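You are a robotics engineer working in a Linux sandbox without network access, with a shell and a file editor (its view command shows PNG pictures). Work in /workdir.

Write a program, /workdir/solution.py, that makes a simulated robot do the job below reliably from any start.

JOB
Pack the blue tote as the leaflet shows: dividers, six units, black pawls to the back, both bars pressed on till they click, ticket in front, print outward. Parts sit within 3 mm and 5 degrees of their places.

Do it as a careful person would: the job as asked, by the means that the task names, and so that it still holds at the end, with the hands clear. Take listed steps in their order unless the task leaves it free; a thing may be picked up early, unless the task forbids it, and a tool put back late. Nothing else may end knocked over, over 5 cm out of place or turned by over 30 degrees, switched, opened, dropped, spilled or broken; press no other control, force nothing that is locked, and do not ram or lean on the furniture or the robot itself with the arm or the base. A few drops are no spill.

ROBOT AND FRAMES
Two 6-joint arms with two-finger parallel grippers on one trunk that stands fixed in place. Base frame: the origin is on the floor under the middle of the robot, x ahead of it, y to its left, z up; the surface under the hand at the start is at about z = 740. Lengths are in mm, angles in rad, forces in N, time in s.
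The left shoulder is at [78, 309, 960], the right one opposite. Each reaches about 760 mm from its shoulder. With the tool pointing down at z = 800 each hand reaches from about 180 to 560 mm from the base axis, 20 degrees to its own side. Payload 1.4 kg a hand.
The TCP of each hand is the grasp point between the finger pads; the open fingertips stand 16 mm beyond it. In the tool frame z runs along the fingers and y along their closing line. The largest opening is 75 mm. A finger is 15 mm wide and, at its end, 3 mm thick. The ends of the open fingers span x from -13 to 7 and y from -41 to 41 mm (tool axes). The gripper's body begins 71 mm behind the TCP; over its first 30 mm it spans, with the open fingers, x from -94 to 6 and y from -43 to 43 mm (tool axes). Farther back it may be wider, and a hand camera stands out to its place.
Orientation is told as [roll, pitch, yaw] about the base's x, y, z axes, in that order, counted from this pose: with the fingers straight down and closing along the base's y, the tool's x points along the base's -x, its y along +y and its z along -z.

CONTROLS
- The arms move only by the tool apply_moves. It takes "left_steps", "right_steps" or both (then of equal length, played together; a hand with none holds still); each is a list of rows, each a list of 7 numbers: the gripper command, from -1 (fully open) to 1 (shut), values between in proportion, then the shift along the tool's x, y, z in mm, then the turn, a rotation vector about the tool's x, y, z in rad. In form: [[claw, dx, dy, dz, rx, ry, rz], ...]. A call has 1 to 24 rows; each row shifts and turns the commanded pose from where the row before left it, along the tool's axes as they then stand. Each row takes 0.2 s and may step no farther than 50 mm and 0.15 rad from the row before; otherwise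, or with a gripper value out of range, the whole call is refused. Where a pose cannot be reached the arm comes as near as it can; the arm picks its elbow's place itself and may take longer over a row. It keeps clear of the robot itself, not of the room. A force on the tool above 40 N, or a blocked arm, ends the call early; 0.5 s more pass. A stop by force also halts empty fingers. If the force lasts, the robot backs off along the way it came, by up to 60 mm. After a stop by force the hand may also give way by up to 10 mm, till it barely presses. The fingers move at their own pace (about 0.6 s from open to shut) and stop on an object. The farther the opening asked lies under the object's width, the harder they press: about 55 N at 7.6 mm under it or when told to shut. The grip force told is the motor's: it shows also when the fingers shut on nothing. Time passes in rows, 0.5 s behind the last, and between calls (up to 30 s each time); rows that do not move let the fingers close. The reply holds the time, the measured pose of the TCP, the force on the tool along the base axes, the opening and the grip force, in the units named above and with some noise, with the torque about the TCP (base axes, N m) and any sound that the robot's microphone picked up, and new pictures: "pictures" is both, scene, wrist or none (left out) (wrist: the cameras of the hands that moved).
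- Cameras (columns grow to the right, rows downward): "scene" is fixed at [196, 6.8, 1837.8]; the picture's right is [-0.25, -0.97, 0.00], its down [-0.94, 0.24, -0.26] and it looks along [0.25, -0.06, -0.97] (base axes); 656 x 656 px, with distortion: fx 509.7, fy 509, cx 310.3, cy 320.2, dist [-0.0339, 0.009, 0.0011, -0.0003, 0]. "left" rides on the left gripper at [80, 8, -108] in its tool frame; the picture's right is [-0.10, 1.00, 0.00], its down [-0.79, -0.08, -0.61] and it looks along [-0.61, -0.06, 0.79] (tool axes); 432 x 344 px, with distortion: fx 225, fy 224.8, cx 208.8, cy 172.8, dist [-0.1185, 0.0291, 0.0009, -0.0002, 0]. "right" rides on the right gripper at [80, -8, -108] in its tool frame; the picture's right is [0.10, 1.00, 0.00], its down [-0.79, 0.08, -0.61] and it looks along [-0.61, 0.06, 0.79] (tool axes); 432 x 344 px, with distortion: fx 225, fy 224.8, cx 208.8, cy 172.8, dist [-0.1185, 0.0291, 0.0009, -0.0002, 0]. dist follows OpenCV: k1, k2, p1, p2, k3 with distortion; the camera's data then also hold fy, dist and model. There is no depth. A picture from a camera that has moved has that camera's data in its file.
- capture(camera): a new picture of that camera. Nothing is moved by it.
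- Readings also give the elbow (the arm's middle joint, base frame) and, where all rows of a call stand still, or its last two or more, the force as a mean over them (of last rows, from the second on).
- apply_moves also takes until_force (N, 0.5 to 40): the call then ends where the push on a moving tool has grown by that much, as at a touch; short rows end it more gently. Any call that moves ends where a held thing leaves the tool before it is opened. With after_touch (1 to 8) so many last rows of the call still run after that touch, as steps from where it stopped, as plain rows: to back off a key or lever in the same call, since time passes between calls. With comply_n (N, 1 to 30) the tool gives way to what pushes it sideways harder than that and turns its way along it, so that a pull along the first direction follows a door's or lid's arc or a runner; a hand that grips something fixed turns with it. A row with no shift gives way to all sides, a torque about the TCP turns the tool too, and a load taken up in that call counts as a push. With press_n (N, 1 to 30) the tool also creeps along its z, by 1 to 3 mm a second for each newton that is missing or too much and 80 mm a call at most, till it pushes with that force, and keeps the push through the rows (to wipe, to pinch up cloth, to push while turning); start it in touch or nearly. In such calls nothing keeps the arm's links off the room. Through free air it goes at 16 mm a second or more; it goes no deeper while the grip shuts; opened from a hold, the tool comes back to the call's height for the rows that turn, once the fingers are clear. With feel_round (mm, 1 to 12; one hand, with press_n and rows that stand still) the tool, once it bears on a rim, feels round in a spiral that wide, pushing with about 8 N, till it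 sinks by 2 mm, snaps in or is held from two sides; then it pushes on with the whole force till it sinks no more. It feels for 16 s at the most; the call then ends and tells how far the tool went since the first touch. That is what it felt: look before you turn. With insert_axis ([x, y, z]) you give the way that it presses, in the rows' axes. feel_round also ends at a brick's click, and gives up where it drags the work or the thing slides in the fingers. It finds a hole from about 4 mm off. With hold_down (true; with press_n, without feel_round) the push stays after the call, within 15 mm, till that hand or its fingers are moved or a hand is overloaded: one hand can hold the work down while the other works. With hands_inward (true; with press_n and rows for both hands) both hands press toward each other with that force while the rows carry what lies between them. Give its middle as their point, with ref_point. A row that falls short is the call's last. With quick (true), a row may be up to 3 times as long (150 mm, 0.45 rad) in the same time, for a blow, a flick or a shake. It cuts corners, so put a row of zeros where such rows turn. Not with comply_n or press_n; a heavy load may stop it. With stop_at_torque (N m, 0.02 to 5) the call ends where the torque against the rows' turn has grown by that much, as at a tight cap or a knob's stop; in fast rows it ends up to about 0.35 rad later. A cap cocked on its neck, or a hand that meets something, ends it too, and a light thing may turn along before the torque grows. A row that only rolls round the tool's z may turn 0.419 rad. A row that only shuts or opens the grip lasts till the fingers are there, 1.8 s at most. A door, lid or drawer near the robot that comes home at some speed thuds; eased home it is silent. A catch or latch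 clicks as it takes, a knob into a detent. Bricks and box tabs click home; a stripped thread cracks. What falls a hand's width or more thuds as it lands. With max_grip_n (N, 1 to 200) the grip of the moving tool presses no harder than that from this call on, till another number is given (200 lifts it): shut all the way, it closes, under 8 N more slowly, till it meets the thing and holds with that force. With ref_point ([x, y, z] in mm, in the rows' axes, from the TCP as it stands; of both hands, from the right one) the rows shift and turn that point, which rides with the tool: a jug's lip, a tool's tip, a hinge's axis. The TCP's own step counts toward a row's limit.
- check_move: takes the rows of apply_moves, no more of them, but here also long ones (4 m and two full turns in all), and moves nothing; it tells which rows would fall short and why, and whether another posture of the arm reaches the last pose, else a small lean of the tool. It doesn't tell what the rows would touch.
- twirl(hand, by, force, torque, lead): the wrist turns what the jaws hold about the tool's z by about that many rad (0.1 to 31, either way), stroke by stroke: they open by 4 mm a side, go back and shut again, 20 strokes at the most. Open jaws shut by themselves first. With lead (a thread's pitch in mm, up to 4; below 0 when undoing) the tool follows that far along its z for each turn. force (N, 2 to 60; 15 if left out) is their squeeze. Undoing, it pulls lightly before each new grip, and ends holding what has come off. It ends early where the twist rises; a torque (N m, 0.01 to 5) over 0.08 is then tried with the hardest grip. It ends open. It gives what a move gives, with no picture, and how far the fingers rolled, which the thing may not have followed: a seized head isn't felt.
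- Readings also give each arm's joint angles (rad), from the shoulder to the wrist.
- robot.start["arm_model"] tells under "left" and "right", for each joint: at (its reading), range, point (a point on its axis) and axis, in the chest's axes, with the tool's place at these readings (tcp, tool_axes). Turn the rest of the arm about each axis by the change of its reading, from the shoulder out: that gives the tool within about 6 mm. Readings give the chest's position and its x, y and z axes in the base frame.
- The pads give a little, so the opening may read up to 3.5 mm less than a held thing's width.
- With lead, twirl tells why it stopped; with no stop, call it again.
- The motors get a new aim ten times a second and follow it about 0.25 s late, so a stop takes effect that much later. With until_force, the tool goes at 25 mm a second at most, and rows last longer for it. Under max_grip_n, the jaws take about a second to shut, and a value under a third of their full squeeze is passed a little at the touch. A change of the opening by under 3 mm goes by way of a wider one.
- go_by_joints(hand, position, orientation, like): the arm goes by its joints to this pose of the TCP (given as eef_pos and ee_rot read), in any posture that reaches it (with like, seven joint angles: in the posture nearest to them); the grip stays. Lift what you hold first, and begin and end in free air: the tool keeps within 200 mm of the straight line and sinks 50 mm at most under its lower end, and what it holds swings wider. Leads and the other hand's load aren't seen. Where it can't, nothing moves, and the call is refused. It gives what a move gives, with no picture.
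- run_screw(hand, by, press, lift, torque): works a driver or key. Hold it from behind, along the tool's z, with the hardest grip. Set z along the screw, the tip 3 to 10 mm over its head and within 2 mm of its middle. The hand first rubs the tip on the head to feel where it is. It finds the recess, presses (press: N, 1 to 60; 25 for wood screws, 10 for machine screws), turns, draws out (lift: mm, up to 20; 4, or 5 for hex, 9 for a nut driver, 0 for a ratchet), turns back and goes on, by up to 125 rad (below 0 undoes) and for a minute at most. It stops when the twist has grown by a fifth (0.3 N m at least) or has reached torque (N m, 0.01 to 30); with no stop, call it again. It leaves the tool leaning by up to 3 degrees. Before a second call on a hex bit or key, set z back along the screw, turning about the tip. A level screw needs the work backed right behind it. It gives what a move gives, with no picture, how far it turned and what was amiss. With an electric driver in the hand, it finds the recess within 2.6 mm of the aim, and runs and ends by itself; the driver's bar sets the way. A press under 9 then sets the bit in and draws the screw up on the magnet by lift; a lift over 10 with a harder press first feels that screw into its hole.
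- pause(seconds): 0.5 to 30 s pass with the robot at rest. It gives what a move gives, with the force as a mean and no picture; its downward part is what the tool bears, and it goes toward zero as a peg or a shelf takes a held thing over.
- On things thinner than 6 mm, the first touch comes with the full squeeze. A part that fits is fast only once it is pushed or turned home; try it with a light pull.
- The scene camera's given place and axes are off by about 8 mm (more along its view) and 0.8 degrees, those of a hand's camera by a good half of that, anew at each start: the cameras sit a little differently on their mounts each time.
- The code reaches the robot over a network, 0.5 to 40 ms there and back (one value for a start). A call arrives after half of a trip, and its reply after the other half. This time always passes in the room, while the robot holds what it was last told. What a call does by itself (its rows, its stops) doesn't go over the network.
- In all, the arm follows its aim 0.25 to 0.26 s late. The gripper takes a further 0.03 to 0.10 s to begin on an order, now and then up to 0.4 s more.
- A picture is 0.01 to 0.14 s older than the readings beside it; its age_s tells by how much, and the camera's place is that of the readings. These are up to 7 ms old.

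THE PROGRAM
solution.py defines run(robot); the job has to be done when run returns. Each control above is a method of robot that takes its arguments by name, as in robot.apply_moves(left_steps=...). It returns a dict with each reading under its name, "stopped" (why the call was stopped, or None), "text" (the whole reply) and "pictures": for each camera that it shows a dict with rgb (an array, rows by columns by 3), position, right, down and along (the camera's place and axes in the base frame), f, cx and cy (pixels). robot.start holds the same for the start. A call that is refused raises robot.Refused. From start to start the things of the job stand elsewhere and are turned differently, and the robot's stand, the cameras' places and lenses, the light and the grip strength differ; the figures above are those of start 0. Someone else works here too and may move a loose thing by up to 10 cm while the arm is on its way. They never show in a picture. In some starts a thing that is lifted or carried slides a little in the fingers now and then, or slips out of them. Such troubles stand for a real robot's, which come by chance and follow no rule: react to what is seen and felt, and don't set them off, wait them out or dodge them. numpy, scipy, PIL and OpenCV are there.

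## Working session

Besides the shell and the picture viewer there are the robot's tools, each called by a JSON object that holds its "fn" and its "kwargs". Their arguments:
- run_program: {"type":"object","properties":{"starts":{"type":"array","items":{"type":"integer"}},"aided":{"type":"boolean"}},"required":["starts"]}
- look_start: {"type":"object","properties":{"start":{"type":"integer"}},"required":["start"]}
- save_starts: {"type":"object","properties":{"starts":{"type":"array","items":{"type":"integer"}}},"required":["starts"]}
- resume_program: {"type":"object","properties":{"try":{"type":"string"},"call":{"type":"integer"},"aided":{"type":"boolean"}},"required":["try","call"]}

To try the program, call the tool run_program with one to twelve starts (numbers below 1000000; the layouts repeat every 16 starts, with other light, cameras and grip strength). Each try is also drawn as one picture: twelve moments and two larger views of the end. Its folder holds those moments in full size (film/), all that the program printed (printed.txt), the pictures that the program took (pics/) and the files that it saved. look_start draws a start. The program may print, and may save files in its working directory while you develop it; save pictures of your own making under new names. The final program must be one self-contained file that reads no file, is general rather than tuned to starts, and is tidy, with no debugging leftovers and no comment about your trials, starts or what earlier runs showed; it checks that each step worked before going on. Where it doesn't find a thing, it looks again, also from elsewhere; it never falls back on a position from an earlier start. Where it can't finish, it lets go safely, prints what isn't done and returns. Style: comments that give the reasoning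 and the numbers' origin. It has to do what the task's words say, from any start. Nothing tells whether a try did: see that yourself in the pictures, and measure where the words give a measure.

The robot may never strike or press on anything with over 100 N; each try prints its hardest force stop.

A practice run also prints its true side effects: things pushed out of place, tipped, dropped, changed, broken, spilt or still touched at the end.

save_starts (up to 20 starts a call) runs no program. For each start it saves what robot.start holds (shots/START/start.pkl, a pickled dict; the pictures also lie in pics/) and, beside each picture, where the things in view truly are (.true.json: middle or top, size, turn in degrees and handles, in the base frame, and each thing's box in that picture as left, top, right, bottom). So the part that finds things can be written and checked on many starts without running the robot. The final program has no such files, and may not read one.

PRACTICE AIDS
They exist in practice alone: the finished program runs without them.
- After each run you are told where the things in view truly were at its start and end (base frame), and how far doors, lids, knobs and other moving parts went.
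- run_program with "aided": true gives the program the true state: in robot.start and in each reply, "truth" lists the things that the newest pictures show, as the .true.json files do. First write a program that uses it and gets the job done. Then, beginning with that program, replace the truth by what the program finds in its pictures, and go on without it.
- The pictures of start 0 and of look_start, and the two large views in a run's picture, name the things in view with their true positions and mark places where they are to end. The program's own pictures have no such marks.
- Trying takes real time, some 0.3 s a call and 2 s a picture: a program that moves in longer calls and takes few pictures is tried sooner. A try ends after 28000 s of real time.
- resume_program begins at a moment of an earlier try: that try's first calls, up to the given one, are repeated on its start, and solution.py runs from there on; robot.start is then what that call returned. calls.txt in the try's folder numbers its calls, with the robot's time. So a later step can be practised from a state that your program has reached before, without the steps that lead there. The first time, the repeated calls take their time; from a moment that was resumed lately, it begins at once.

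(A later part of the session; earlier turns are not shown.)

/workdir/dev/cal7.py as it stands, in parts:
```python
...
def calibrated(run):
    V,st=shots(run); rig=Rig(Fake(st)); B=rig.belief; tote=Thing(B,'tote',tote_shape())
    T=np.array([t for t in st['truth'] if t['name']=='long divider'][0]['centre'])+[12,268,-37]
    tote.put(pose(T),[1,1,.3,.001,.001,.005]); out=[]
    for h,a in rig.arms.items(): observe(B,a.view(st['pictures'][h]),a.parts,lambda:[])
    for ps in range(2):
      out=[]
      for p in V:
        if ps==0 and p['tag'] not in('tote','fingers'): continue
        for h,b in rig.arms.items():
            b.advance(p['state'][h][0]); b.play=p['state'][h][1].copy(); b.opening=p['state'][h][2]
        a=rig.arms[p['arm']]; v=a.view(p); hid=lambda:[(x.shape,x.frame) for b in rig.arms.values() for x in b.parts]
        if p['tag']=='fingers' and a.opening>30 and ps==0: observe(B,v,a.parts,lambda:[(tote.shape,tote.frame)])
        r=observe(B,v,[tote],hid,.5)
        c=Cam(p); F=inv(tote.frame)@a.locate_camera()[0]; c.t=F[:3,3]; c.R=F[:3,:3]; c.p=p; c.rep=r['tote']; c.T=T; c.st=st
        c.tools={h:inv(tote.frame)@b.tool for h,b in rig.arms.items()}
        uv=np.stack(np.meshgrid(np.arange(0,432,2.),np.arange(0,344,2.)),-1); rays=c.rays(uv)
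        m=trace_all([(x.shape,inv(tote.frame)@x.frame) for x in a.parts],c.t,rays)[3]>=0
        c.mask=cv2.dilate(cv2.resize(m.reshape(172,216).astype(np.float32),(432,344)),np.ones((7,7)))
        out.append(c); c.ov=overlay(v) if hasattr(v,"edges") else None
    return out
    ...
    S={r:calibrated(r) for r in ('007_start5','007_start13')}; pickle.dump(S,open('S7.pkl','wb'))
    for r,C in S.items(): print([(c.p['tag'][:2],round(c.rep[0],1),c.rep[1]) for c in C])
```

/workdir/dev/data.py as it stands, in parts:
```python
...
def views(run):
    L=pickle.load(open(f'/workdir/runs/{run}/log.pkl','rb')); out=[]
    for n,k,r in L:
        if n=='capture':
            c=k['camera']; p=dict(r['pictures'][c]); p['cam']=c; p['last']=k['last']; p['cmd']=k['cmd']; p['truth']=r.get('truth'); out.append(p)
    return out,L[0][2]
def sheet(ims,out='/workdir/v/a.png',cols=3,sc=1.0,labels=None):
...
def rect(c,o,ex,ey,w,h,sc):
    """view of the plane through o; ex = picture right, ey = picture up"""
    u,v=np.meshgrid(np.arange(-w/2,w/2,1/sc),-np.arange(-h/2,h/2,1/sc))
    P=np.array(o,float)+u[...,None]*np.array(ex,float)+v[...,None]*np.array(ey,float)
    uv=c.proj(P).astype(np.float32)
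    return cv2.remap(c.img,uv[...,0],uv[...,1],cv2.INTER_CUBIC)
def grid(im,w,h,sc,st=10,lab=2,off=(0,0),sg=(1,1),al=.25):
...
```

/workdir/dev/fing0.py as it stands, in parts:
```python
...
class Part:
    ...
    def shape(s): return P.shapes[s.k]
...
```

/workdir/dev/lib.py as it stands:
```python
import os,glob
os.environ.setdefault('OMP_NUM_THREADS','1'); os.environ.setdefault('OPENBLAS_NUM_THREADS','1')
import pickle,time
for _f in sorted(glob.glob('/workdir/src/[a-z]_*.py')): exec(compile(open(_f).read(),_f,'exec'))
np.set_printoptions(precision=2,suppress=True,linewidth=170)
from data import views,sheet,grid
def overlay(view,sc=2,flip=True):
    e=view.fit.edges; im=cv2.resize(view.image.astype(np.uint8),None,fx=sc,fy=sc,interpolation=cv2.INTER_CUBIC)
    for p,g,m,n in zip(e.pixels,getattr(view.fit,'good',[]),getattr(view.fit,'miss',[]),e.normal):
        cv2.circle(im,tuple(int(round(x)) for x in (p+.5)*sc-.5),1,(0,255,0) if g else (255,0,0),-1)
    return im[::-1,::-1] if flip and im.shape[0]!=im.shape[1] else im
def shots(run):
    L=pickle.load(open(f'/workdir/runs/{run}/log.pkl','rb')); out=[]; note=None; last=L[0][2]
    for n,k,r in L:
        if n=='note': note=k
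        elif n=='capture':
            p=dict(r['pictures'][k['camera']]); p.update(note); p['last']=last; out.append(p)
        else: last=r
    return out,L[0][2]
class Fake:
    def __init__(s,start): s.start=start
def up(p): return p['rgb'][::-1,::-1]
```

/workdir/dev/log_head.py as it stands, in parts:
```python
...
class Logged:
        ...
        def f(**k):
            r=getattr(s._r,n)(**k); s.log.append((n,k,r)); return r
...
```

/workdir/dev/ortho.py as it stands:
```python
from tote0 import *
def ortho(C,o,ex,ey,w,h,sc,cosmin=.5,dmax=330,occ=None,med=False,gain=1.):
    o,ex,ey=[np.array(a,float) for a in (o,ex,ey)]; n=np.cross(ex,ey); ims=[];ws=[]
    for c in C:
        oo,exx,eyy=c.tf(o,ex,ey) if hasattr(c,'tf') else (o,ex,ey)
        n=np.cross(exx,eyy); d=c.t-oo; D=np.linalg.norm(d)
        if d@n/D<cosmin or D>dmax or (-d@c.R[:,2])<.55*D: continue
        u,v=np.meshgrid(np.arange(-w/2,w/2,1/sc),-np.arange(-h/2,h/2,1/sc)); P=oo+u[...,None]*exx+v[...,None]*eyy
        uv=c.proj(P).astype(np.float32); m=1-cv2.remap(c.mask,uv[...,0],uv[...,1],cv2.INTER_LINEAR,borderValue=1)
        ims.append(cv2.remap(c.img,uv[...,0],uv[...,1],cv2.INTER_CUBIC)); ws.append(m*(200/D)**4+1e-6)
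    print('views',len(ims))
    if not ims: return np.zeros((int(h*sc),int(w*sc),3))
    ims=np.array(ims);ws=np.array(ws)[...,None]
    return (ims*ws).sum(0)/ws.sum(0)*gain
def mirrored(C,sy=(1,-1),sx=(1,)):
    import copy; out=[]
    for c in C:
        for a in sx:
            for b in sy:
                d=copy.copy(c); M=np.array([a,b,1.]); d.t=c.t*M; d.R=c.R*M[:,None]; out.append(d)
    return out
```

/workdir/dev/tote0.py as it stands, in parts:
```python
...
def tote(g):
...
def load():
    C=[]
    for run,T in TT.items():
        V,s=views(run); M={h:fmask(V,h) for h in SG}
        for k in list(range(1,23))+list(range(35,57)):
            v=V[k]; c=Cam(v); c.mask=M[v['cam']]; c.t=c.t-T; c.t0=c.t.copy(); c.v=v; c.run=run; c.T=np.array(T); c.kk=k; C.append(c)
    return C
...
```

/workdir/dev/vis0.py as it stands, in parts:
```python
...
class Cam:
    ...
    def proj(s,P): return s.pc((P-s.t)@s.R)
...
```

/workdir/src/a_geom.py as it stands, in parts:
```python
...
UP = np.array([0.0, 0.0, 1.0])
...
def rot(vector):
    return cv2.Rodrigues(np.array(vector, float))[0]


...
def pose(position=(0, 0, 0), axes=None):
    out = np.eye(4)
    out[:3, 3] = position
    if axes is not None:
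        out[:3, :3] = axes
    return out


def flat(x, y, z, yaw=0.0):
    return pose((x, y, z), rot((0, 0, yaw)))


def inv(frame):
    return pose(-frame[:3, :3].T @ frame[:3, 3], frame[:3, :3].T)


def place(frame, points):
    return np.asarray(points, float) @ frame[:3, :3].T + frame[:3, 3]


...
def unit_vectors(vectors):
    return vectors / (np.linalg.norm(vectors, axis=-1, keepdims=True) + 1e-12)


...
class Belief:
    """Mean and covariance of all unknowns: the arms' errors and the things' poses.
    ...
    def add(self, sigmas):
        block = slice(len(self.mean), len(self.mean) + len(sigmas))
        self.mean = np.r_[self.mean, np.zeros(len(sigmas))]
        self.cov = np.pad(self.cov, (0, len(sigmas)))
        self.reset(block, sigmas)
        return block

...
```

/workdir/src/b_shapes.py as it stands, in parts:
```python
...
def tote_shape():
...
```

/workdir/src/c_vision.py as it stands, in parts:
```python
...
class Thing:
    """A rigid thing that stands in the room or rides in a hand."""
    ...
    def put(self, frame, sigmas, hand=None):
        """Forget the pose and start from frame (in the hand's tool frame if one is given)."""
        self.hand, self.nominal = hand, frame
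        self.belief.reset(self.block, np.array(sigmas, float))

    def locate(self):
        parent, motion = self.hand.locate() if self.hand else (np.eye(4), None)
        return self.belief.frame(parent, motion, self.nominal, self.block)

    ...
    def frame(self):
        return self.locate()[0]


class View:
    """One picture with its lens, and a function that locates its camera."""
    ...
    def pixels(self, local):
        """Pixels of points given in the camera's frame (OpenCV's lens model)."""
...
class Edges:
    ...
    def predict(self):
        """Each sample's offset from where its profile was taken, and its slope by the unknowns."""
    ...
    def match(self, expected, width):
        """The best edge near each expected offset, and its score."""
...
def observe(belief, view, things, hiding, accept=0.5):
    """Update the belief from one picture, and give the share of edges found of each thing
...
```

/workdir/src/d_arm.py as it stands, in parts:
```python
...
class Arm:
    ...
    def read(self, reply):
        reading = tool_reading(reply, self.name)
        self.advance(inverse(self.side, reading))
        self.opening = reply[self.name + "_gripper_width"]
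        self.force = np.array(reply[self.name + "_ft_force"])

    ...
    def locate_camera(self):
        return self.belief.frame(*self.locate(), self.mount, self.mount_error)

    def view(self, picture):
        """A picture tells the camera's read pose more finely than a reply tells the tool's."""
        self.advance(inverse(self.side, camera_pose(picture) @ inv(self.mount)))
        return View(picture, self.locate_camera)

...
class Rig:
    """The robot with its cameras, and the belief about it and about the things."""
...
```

```bash
cd /workdir/dev; cat > t.py <<'E'
from lib import *
from scipy.optimize import least_squares
S=pickle.load(open('S1.pkl','rb'))
for run,(C,X) in S.items():
    st=views(run)[1]; rig=Rig(Fake(st)); B0=rig.belief
    for h,a in rig.arms.items(): observe(B0,a.view(st['pictures'][h]),a.parts,lambda:[])
    for h,a in rig.arms.items():
      D=[]
      for c in C:
        if not(c.kk<23 or 35<=c.kk<57) or c.nobs<50 or c.v['cam']!=h: continue
        rel=[(x.shape,inv(a.locate_camera()[0])@x.frame) for x in a.parts]
        B=Belief(); sg=np.array([1,1,1,.004,.004,.004]); cb=B.add(sg); tote=Thing(B,'t',tote_shape()); tote.put(flat(0,0,740),np.zeros(6))
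        nom=pose(c.t+[0,0,740],c.R); v=View(c.v,lambda:B.frame(np.eye(4),None,nom,cb))
        r=observe(B,v,[tote],lambda:[(s,v.locate()[0]@f) for s,f in rel],0); e=v.fit.edges
        ex=e.predict()[0]; f,sc=e.match(ex,1.5); k=(sc>.5)&(abs(f-ex)<2)
        D.append((v,nom,e.local[k]+[0,0,740],(e.pixels+f[:,None]*e.normal)[k],e.normal[k],np.sqrt(e.weights[k])))
      f0,c0,d0=v.focal.copy(),v.centre.copy(),v.dist.copy()
      def res(x,free):
        out=[x[:7]*(1e-3 if free else 1e3)]
        for i,(v,nom,P,uv,n,w) in enumerate(D):
            y=x[7+6*i:13+6*i]; v.focal=f0+x[0]; v.centre=c0+x[1:3]; v.dist=d0+np.r_[x[3:7]/100,0]
            out.append(w*((v.pixels(place(inv(pose(nom[:3,3]+y[:3],rot(y[3:]/250)@nom[:3,:3])),P))-uv)*n).sum(1)); out.append(y*.01)
        return np.concatenate(out)
      for free in (0,1):
        r=least_squares(res,np.zeros(7+6*len(D)),args=(free,),loss='soft_l1',f_scale=.2,max_nfev=8); y=r.x[7:].reshape(-1,6)
        print(run,h,free,round(r.cost,1),r.x[:7],'rot',np.median(np.linalg.norm(y[:,3:],axis=1)*4).round(1),y.mean(0),f0,c0)
E
time python t.py
```

```text
005_start1 left 0 90.5 [-0. -0.  0.  0.  0. -0.  0.] rot 5.5 [ 0.11 -0.47 -0.78  0.31 -0.37  0.11] [225.  224.8] [208.8 172.8]
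005_start1 left 1 88.6 [-1.75  1.79 -7.13 -1.5   0.64 -0.68  0.21] rot 25.2 [ 1.17 -1.2  -4.84  2.7   3.18  1.53] [225.  224.8] [208.8 172.8]
005_start1 right 0 97.0 [-0. -0. -0.  0.  0. -0.  0.] rot 6.3 [ 0.33  0.04 -0.99  0.09 -0.54  0.29] [225.  224.8] [208.8 172.8]
005_start1 right 1 96.5 [-1.11  0.59 -3.73 -0.58  0.33 -0.27  0.07] rot 10.4 [ 0.98  0.79 -3.07 -0.04  1.29  0.63] [225.  224.8] [208.8 172.8]
005_start12 left 0 96.9 [ 0. -0. -0. -0. -0. -0.  0.] rot 4.1 [ 0.06 -0.43 -0.89  0.12 -0.47  0.19] [225.  224.8] [208.8 172.8]
005_start12 left 1 94.7 [-1.19  0.11 -6.66 -1.23  0.4  -0.64  0.1 ] rot 21.3 [ 0.81 -1.23 -4.37  1.71  3.01  0.33] [225.  224.8] [208.8 172.8]
005_start12 right 0 82.8 [ 0. -0. -0.  0.  0.  0.  0.] rot 7.1 [ 0.49  0.16 -0.76 -0.04 -0.24  0.11] [225.  224.8] [208.8 172.8]
005_start12 right 1 81.8 [-2.59 -0.2  -6.   -0.65  0.4  -0.19  0.01] rot 17.7 [ 1.44  0.86 -4.63 -0.38  2.74 -0.21] [225.  224.8] [208.8 172.8]
005_start6 left 0 108.2 [-0. -0. -0. -0. -0.  0.  0.] rot 4.9 [ 0.5  -0.31 -0.98 -0.07 -0.45  0.05] [225.  224.8] [208.8 172.8]
005_start6 left 1 105.2 [-2.65  0.29 -7.38 -1.11  0.14 -0.42  0.1 ] rot 24.4 [ 2.86 -2.41 -5.76  1.91  4.42 -0.2 ] [225.  224.8] [208.8 172.8]
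005_start6 right 0 90.8 [ 0. -0. -0.  0.  0. -0.  0.] rot 5.6 [ 0.58  0.05 -1.21  0.25 -0.37  0.16] [225.  224.8] [208.8 172.8]
005_start6 right 1 90.0 [-1.69 -1.75 -5.11 -0.08  0.07 -0.25 -0.13] rot 16.9 [ 1.63  0.54 -3.7  -1.25  2.34 -1.15] [225.  224.8] [208.8 172.8]
real	1m7.595s
user	1m5.810s
sys	0m1.170s
```

```bash
cd /workdir; sed -i 's/^EDGE_SIGMA = .*/EDGE_SIGMA = 0.6  # px: with it a whole edge errs by 0.35 px, as rounded rims do/' src/c_vision.py; cd dev; python - <<'E'
s=open('cal7.py').read()
s=s.replace("r=observe(B,v,[tote],hid,.5)","r=observe(B,v,[tote],hid,.65 if p['tag']!='fingers' else 2)").replace("c.rep=r['tote']","c.rep=(r.get(tote,0),0)").replace('hasattr(v,"edges")','hasattr(v.fit,"good")')
s=s.replace("if ps==0 and p['tag'] not in('tote','fingers'): continue","pass").replace("(c.p['tag'][:2],round(c.rep[0],1),c.rep[1])","c.p['tag'][:1]+str(int(c.rep[0]*10))")
open('cal7.py','w').write(s)
E
python cal7.py | tr -d "',"; cat > t.py <<'E'
from lib import *
from data import rect
S=pickle.load(open('S7.pkl','rb'))
ims=[]
C=S['007_start5']; M=[c for c in C if c.p['tag']=='mutual']
for k,y in ((1,37),(4,0),(5,0)):
    c=M[k]; F=c.tools['right']; ex=F[:3,0] if k<5 else F[:3,1]
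    o=place(F,(-10,y,-90)) if k<5 else place(F,(-10,0,-90))
    im=rect(c,o,ex,-F[:3,2],220,240,2.6); ims.append(grid(255*(np.clip(im,0,255)/255)**.6,220,240,2.6,off=(-10 if k<5 else 0,-90),sg=(1,-1)))
R=[c for c in C if c.p['tag']=='rack']
ims+=[cv2.resize(up(R[k].p),None,fx=1.32,fy=1.32) for k in (0,2,6)]
sheet(ims,cols=3)
E
python t.py
```

```text
[t7 t7 t8 t8 f7 f7 f7 f7 f7 t7 t8 t7 f6 f6 f6 f6 f6 l9 l7 l8 l7 l9 u8 u8 u7 u6 u7 u7 u7 u8 u10 u0 u8 u6 m8 m8 m8 m8 m9 m7 r7 r8 r8 r8 r0 r0 r7 r7]
[t7 t7 t8 t6 f6 f6 f7 f6 f6 t7 t6 t7 f7 f7 f7 f7 f7 l9 l7 l8 l7 l8 l8 l8 u8 u0 u0 u7 u8 u7 u9 u10 u8 u7 u8 m0 m0 m0 m0 m0 m0 r7 r7 r8 r9 r0 r0 r7 r8]
```

View /workdir/v/a.png

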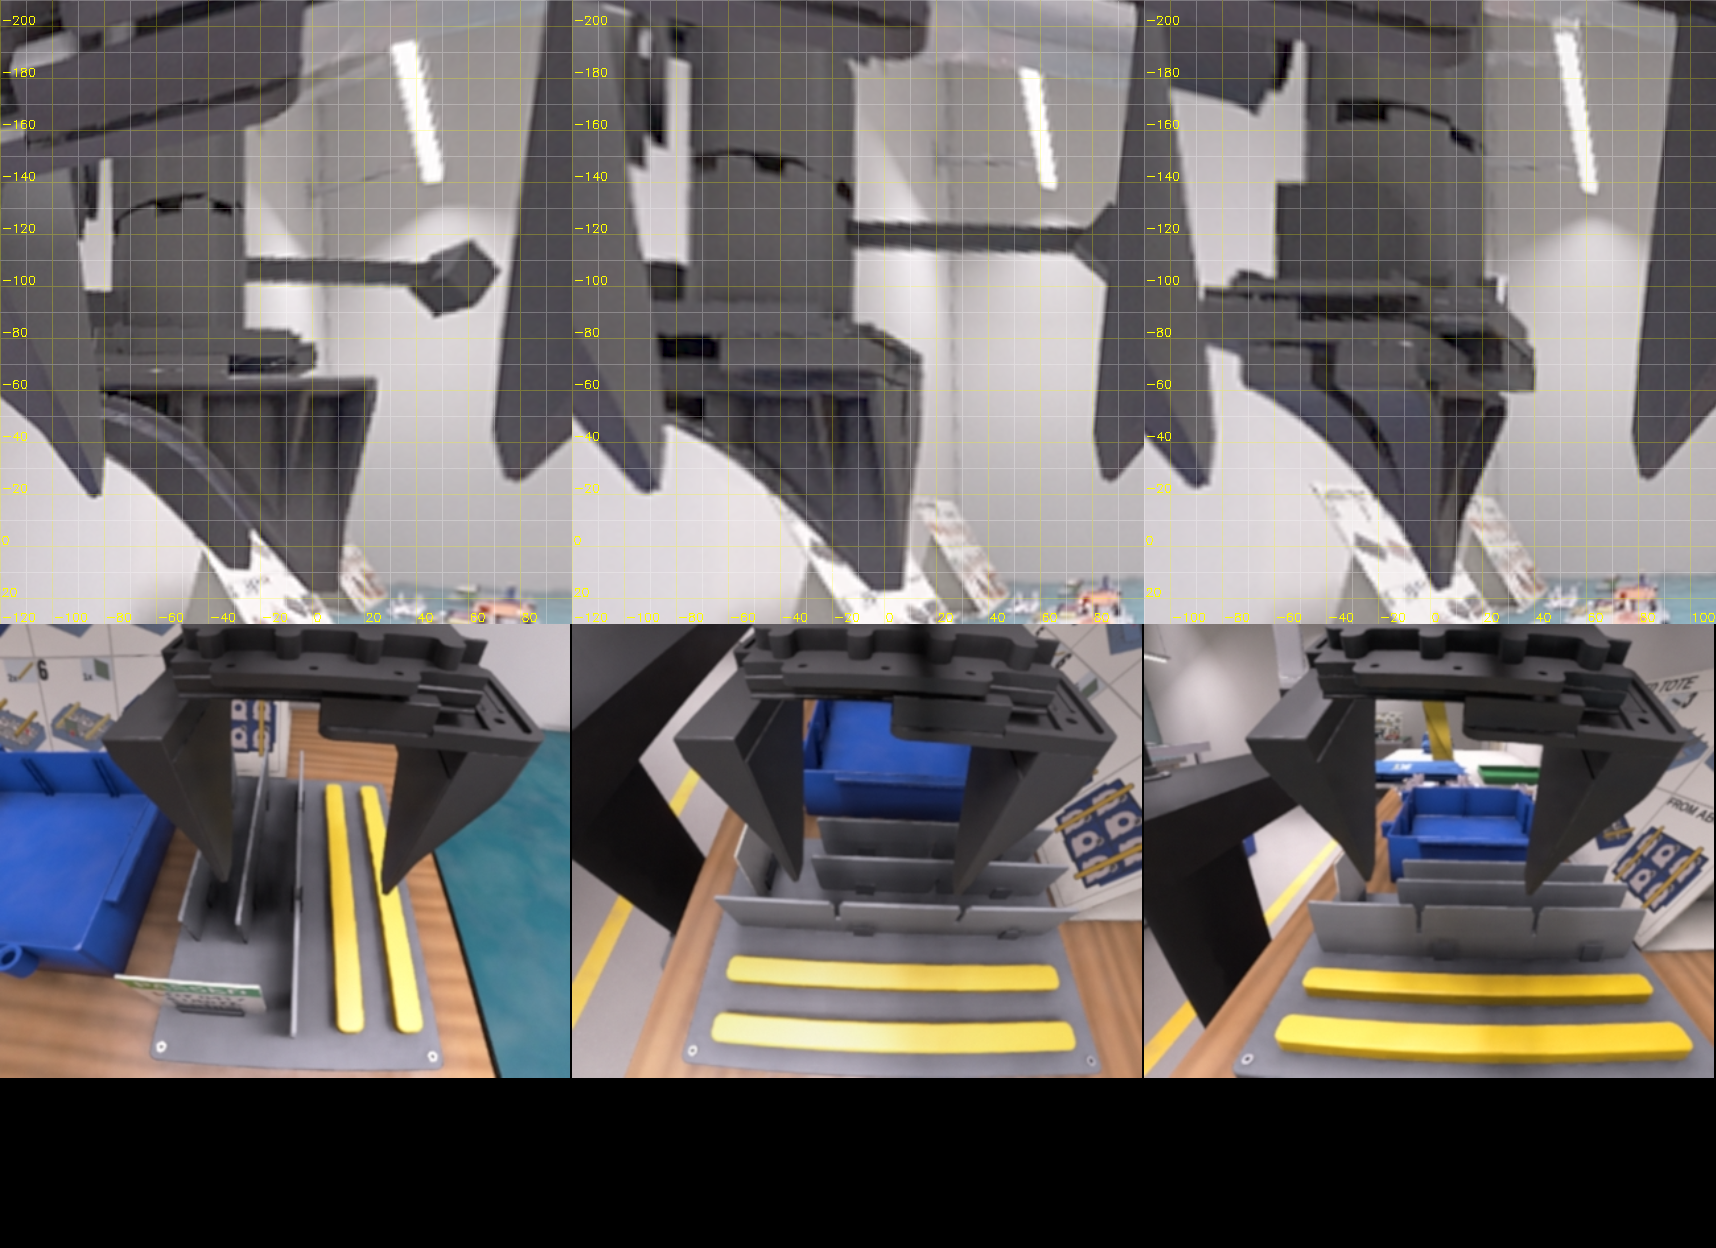

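```bash
cd /workdir/dev; cat > t.py <<'E'
from lib import *
from ortho import ortho
S=pickle.load(open('S7.pkl','rb')); S1=pickle.load(open('S1.pkl','rb'))
C=[c for r in S for c in S[r] if c.p['tag'] in('rack','leaf') and c.rep[0]>.6]
C1=[c for r in S1 for c in S1[r][0] if c.nobs>50 and c.kk<35]
a=grid(ortho(C+C1,(-12,-270,12),(1,0,0),(0,1,0),330,230,3.2,cosmin=.75),330,230,3.2,off=(-12,-270))
b=grid(ortho(C+C1,(-12,-269.5,37),(1,0,0),(0,0,1),290,70,3.2,cosmin=.45)*1.3,290,70,3.2,off=(0,25))
c=grid(ortho([c for c in S['007_start5'] if c.p['tag']!='unit']+[c for c in S1['005_start1'][0]+S1['005_start6'][0] if c.nobs>50],(23,-190.5,37),(-1,0,0),(0,0,1),230,70,3.2,cosmin=.3)*1.6,230,70,3.2,off=(0,25))
d=grid(ortho(C+C1,(-125,-213,49),(0,-1,0),(0,0,1),100,100,4,cosmin=.3),100,100,4,off=(0,37))
W=np.zeros((1200,1500,3),np.uint8); W[:a.shape[0],:a.shape[1]]=a; W[745:745+b.shape[0],:b.shape[1]]=b; W[972:972+c.shape[0],:c.shape[1]]=c; W[:400,1080:1480]=d
cv2.imwrite('../v/a.png',W[...,::-1])
E
python t.py
```

```text
views 26
views 6
views 24
views 10
```

View /workdir/v/a.png

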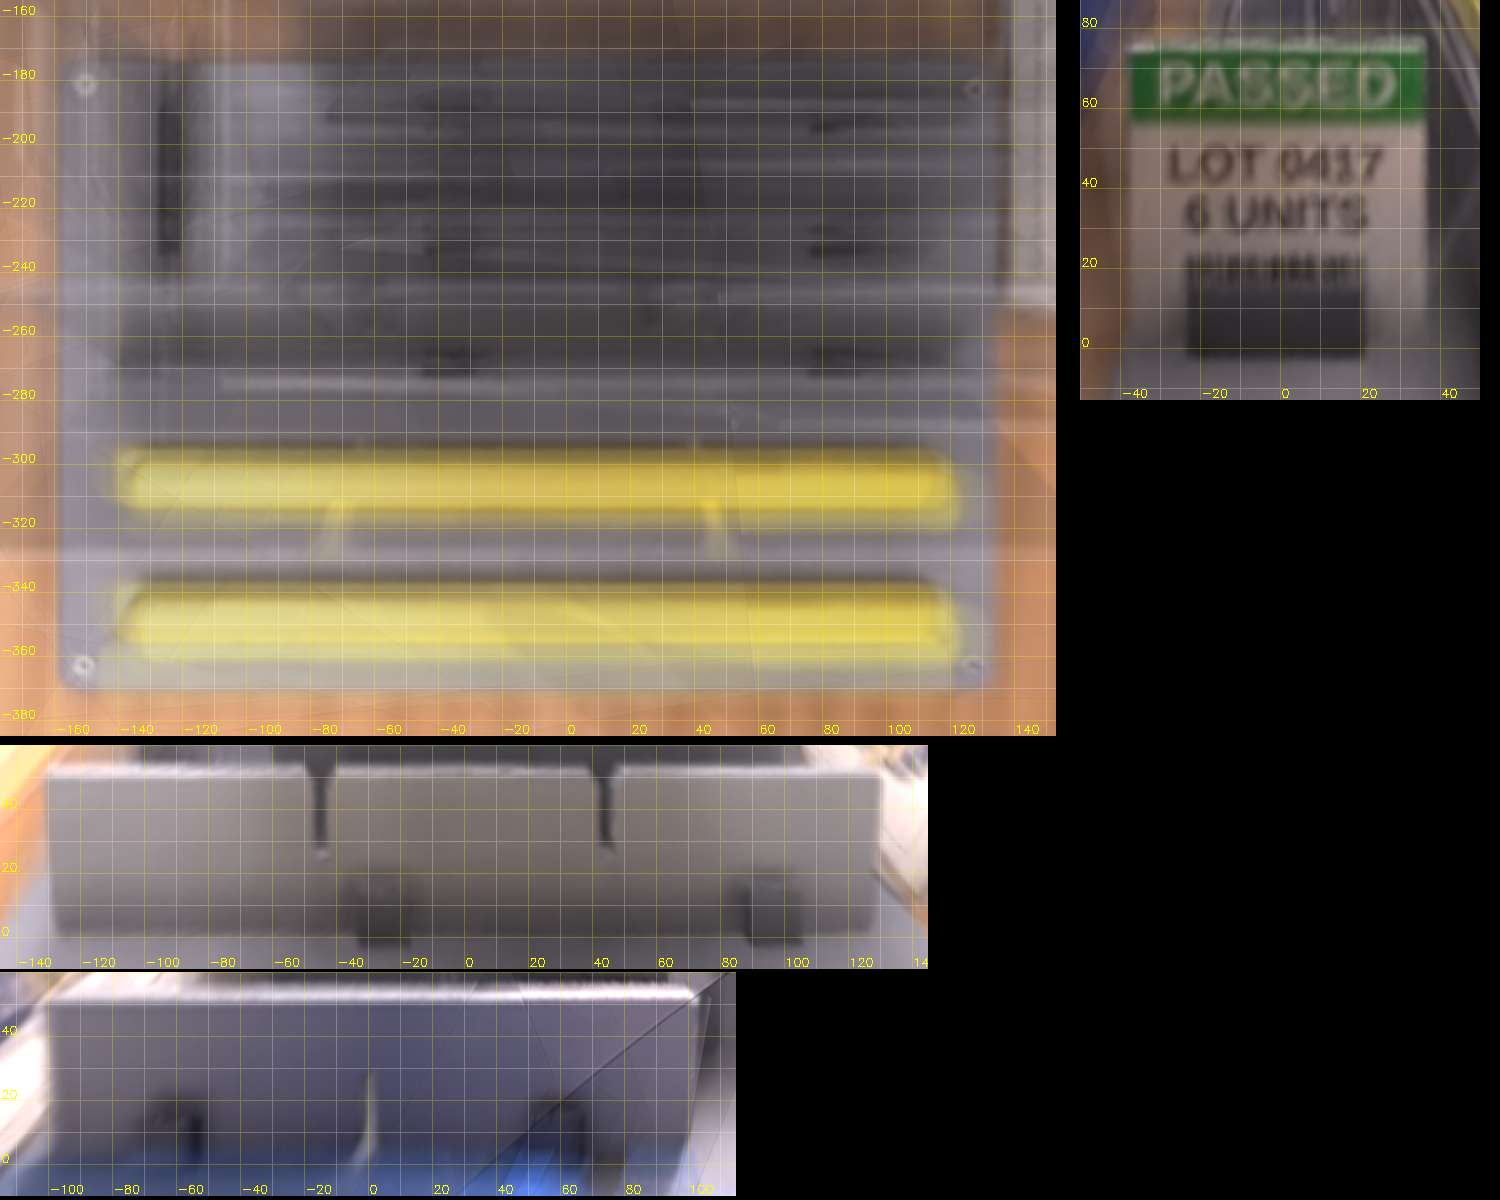

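```bash
cd /workdir/dev; cat > unit0.py <<'E'
from lib import *
from ortho import ortho
import copy
S=pickle.load(open('S7.pkl','rb')); S1=pickle.load(open('S1.pkl','rb'))
C=[]
def add(c,st,T):
    for t in st['truth']:
        if 'unit' in t['name']:
            F=inv(flat(*(np.array(t['centre'])-T-[0,0,27]),np.radians(t['yaw']+180))); d=copy.copy(c); d.t=place(F,c.t); d.R=F[:3,:3]@c.R; C.append(d)
for r in S:
    for c in S[r]:
        if c.p['tag']=='unit': add(c,c.st,c.T)
for r in S1:
    st=views(r)[1]
    for c in S1[r][0]:
        if c.nobs>50 and c.kk>56: add(c,st,c.T)
if __name__=='__main__':
  ims=[grid(ortho(C,(0,0,z),(1,0,0),(0,1,0),110,96,5.4,cosmin=.55,dmax=240),110,96,5.4,st=5,lab=2,al=.18) for z in (0,10,20,26,34,54)]
  sheet(ims,cols=3,labels=(0,10,20,26,34,54))
E
python unit0.py
```

```text
views 33
views 41
views 55
views 70
views 73
views 81
```

View /workdir/v/a.png

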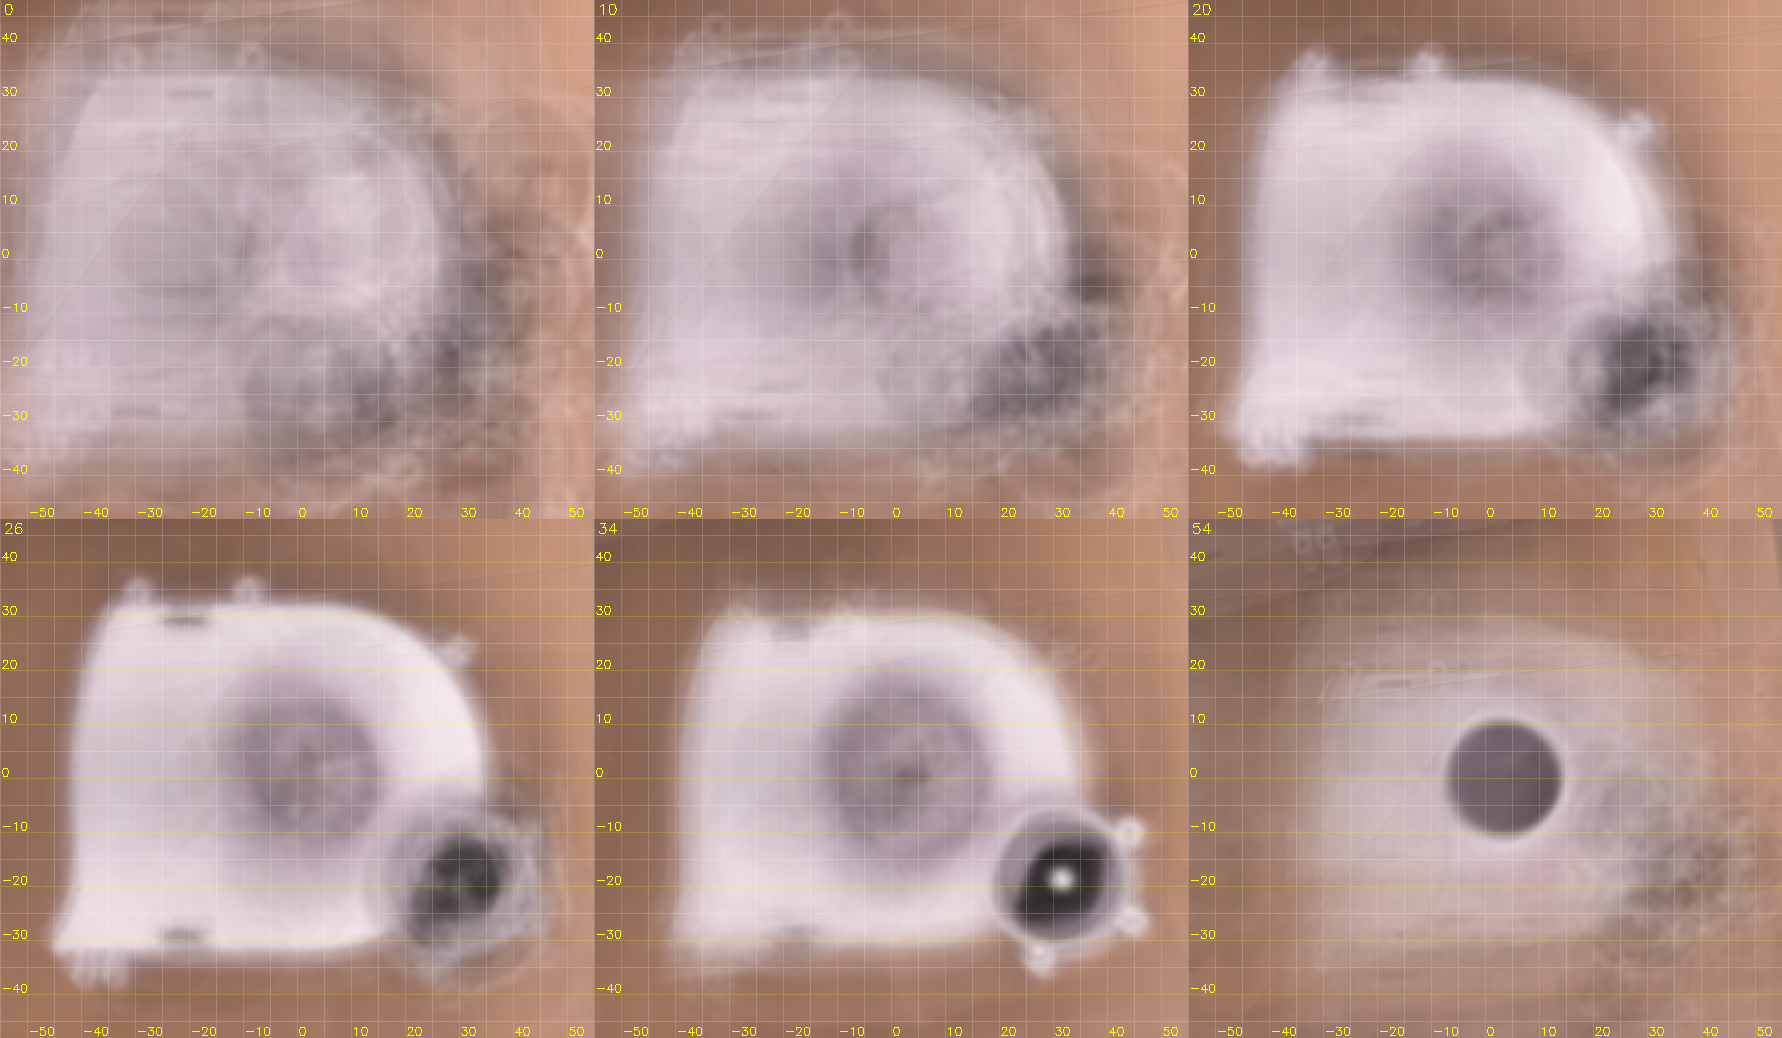

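```bash
cd /workdir/dev; cat > leaf.py <<'E'
from lib import *
from data import rect
S=pickle.load(open('S7.pkl','rb')); sc=12; a=np.radians(27); ey=np.array([np.sin(a),0,np.cos(a)]); ex=np.array([0,-1.,0])
ims=[]
for r in S:
    for c in S[r]:
        if c.p['tag']!='leaf': continue
        y0={'007_start5':-222,'007_start13':-197}[r]
        im=rect(c,np.array([149,y0,0])+ey*62,ex,ey,120,110,sc); ims.append(np.clip(im,0,255).astype(np.uint8))
pickle.dump(ims,open('leaf.pkl','wb'))
sheet(ims,cols=6,sc=.2,labels=range(20))
E
python leaf.py
```

```text
(no output)
```

View /workdir/v/a.png

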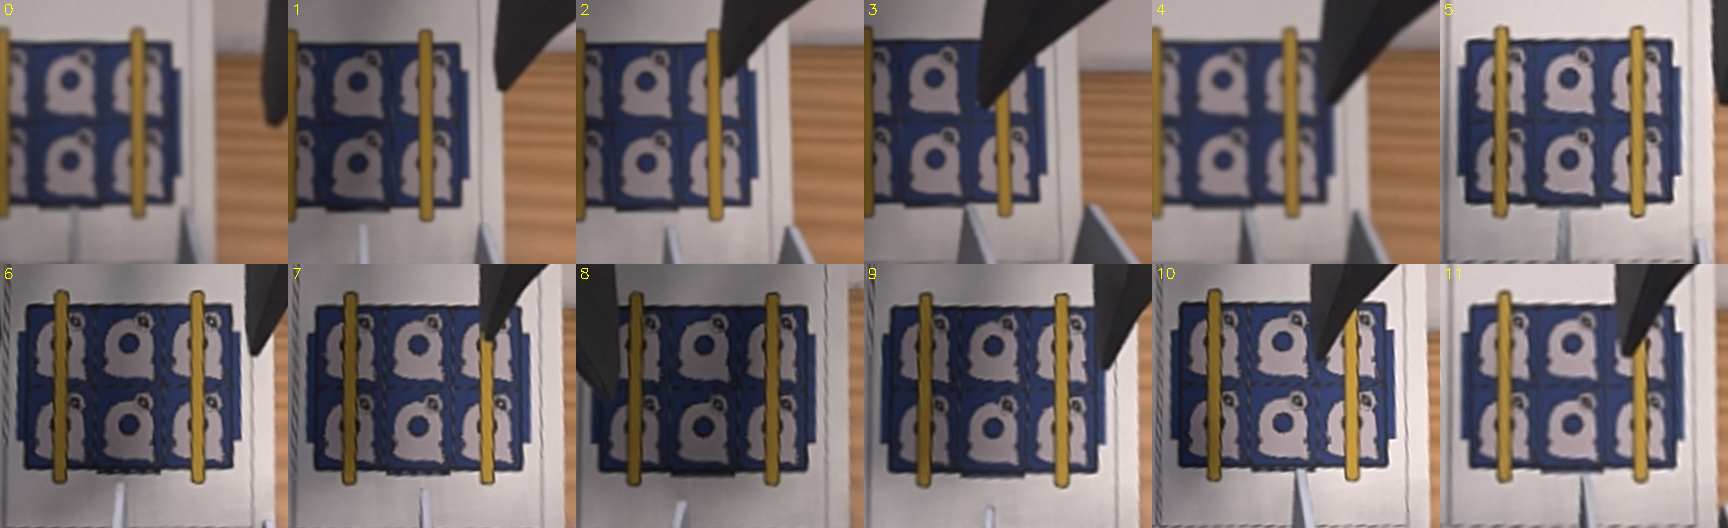

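```bash
cd /workdir/dev; cat > t.py <<'E'
from lib import *
ims=pickle.load(open('leaf.pkl','rb'))[5:]
g=lambda i:cv2.resize(cv2.cvtColor(i,cv2.COLOR_RGB2GRAY).astype(np.float32),None,fx=.5,fy=.5,interpolation=cv2.INTER_AREA)
ref=g(ims[1]); out=[]
for im in ims:
    a=g(im); m=cv2.matchTemplate(a,ref[100:520,80:480],cv2.TM_CCOEFF_NORMED); y,x=np.unravel_index(m.argmax(),m.shape)
    H=np.array([[1,0,x-80],[0,1,y-100],[0,0,1]],np.float32)
    mask=np.zeros(a.shape,np.uint8); mask[60:560,max(0,20+x-80):620+x-80]=255; mask[:270,430+x-80:]=0
    _,H=cv2.findTransformECC(ref,a,H,cv2.MOTION_HOMOGRAPHY,(3,100,1e-6),mask,5)
    K=np.diag([2,2,1.]); out.append(cv2.warpPerspective(im,K@H@np.linalg.inv(K),im.shape[1::-1],flags=cv2.INTER_CUBIC|cv2.WARP_INVERSE_MAP).astype(float)/np.median(a[200:450,100:500]))
A=np.median(out,0); A*=250/np.percentile(A,99); A=np.clip(A,0,255)
pickle.dump(A,open('leafA.pkl','wb'))
G=A.mean(2); 
from scipy.ndimage import gaussian_filter1d as gf
def edges(p,o=0,th=.25):
    d=gf(p,2,order=1); m=abs(d); k=np.nonzero((m[1:-1]>m[:-2])&(m[1:-1]>=m[2:])&(m[1:-1]>th*m.max()))[0]+1
    return [(int(i+o),'+' if d[i]>0 else '-') for i in k]
print('col',edges(A[:,630:660,0].mean(1))); print('row',edges(A[385:410,:,0].mean(0))); print('row',edges(A[795:820,:,0].mean(0)))
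print('col2',edges(A[:,420:450,0].mean(1))); print('bar',edges(A[:,298:315,2].mean(1)),edges(A[:,298:315,0].mean(1)))
cv2.imwrite('../v/a.png',(255*(A/255)**.7).astype(np.uint8)[80:1150,40:1260,::-1])
E
python t.py
```

```text
col [(2, '+'), (201, '-'), (278, '+'), (338, '-'), (349, '-'), (445, '+'), (569, '-'), (689, '+'), (756, '-'), (855, '+'), (978, '-'), (1050, '+'), (1056, '+'), (1303, '-'), (1313, '-')]
row [(765, '-'), (933, '-'), (958, '+'), (1012, '-'), (1040, '+'), (1103, '-'), (1202, '+'), (1233, '-'), (1429, '-')]
row [(959, '+'), (1017, '-'), (1105, '-'), (1207, '+'), (1436, '-')]
col2 [(199, '-'), (1031, '+'), (1304, '-'), (1315, '-')]
bar [(129, '-'), (1102, '+'), (1305, '-'), (1315, '-')] [(128, '-'), (150, '+'), (1084, '-'), (1104, '+'), (1306, '-'), (1315, '-')]
```

View /workdir/v/a.png

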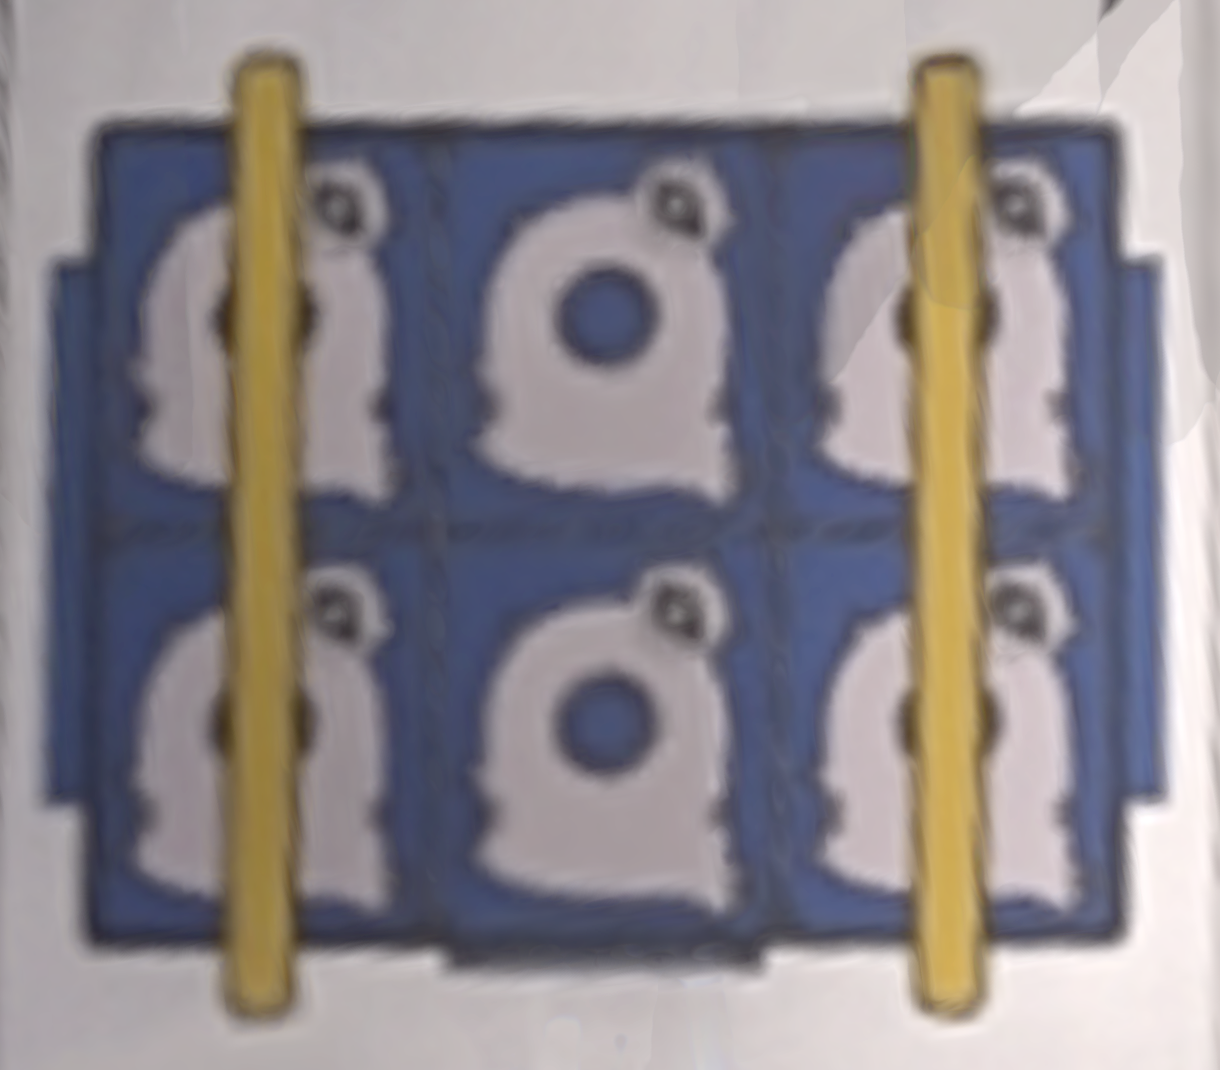

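```bash
cd /workdir/dev; cat > t.py <<'E'
from unit0 import *
from data import rect
L=[]
for c in C:
    d=c.t-[3,0,25]; D=np.linalg.norm(d); el=np.degrees(np.arcsin(d[2]/D)); uv=c.proj(np.array([3,0,25.]))
    if D<330 and el<36 and 40<uv[0]<390 and 40<uv[1]<300 and c.mask[int(uv[1])-25:int(uv[1])+25,int(uv[0])-30:int(uv[0])+30].max()==0: L.append((D*(1+el/40),el,c))
L.sort(key=lambda x:x[0]); ims=[];lab=[]
for D,el,c in L[:6]:
    d=unit_vectors(c.t-[3,0,25]); ex=unit_vectors(np.cross(UP,d)); ims.append(np.clip(rect(c,(3,0,25),ex,np.cross(d,ex),110,90,5),0,255).astype(np.uint8)); lab.append(f'el {el:.0f} az {np.degrees(np.arctan2(d[1],d[0])):.0f}')
sheet(ims,cols=3,labels=lab)
E
python t.py
```

```text
(no output)
```

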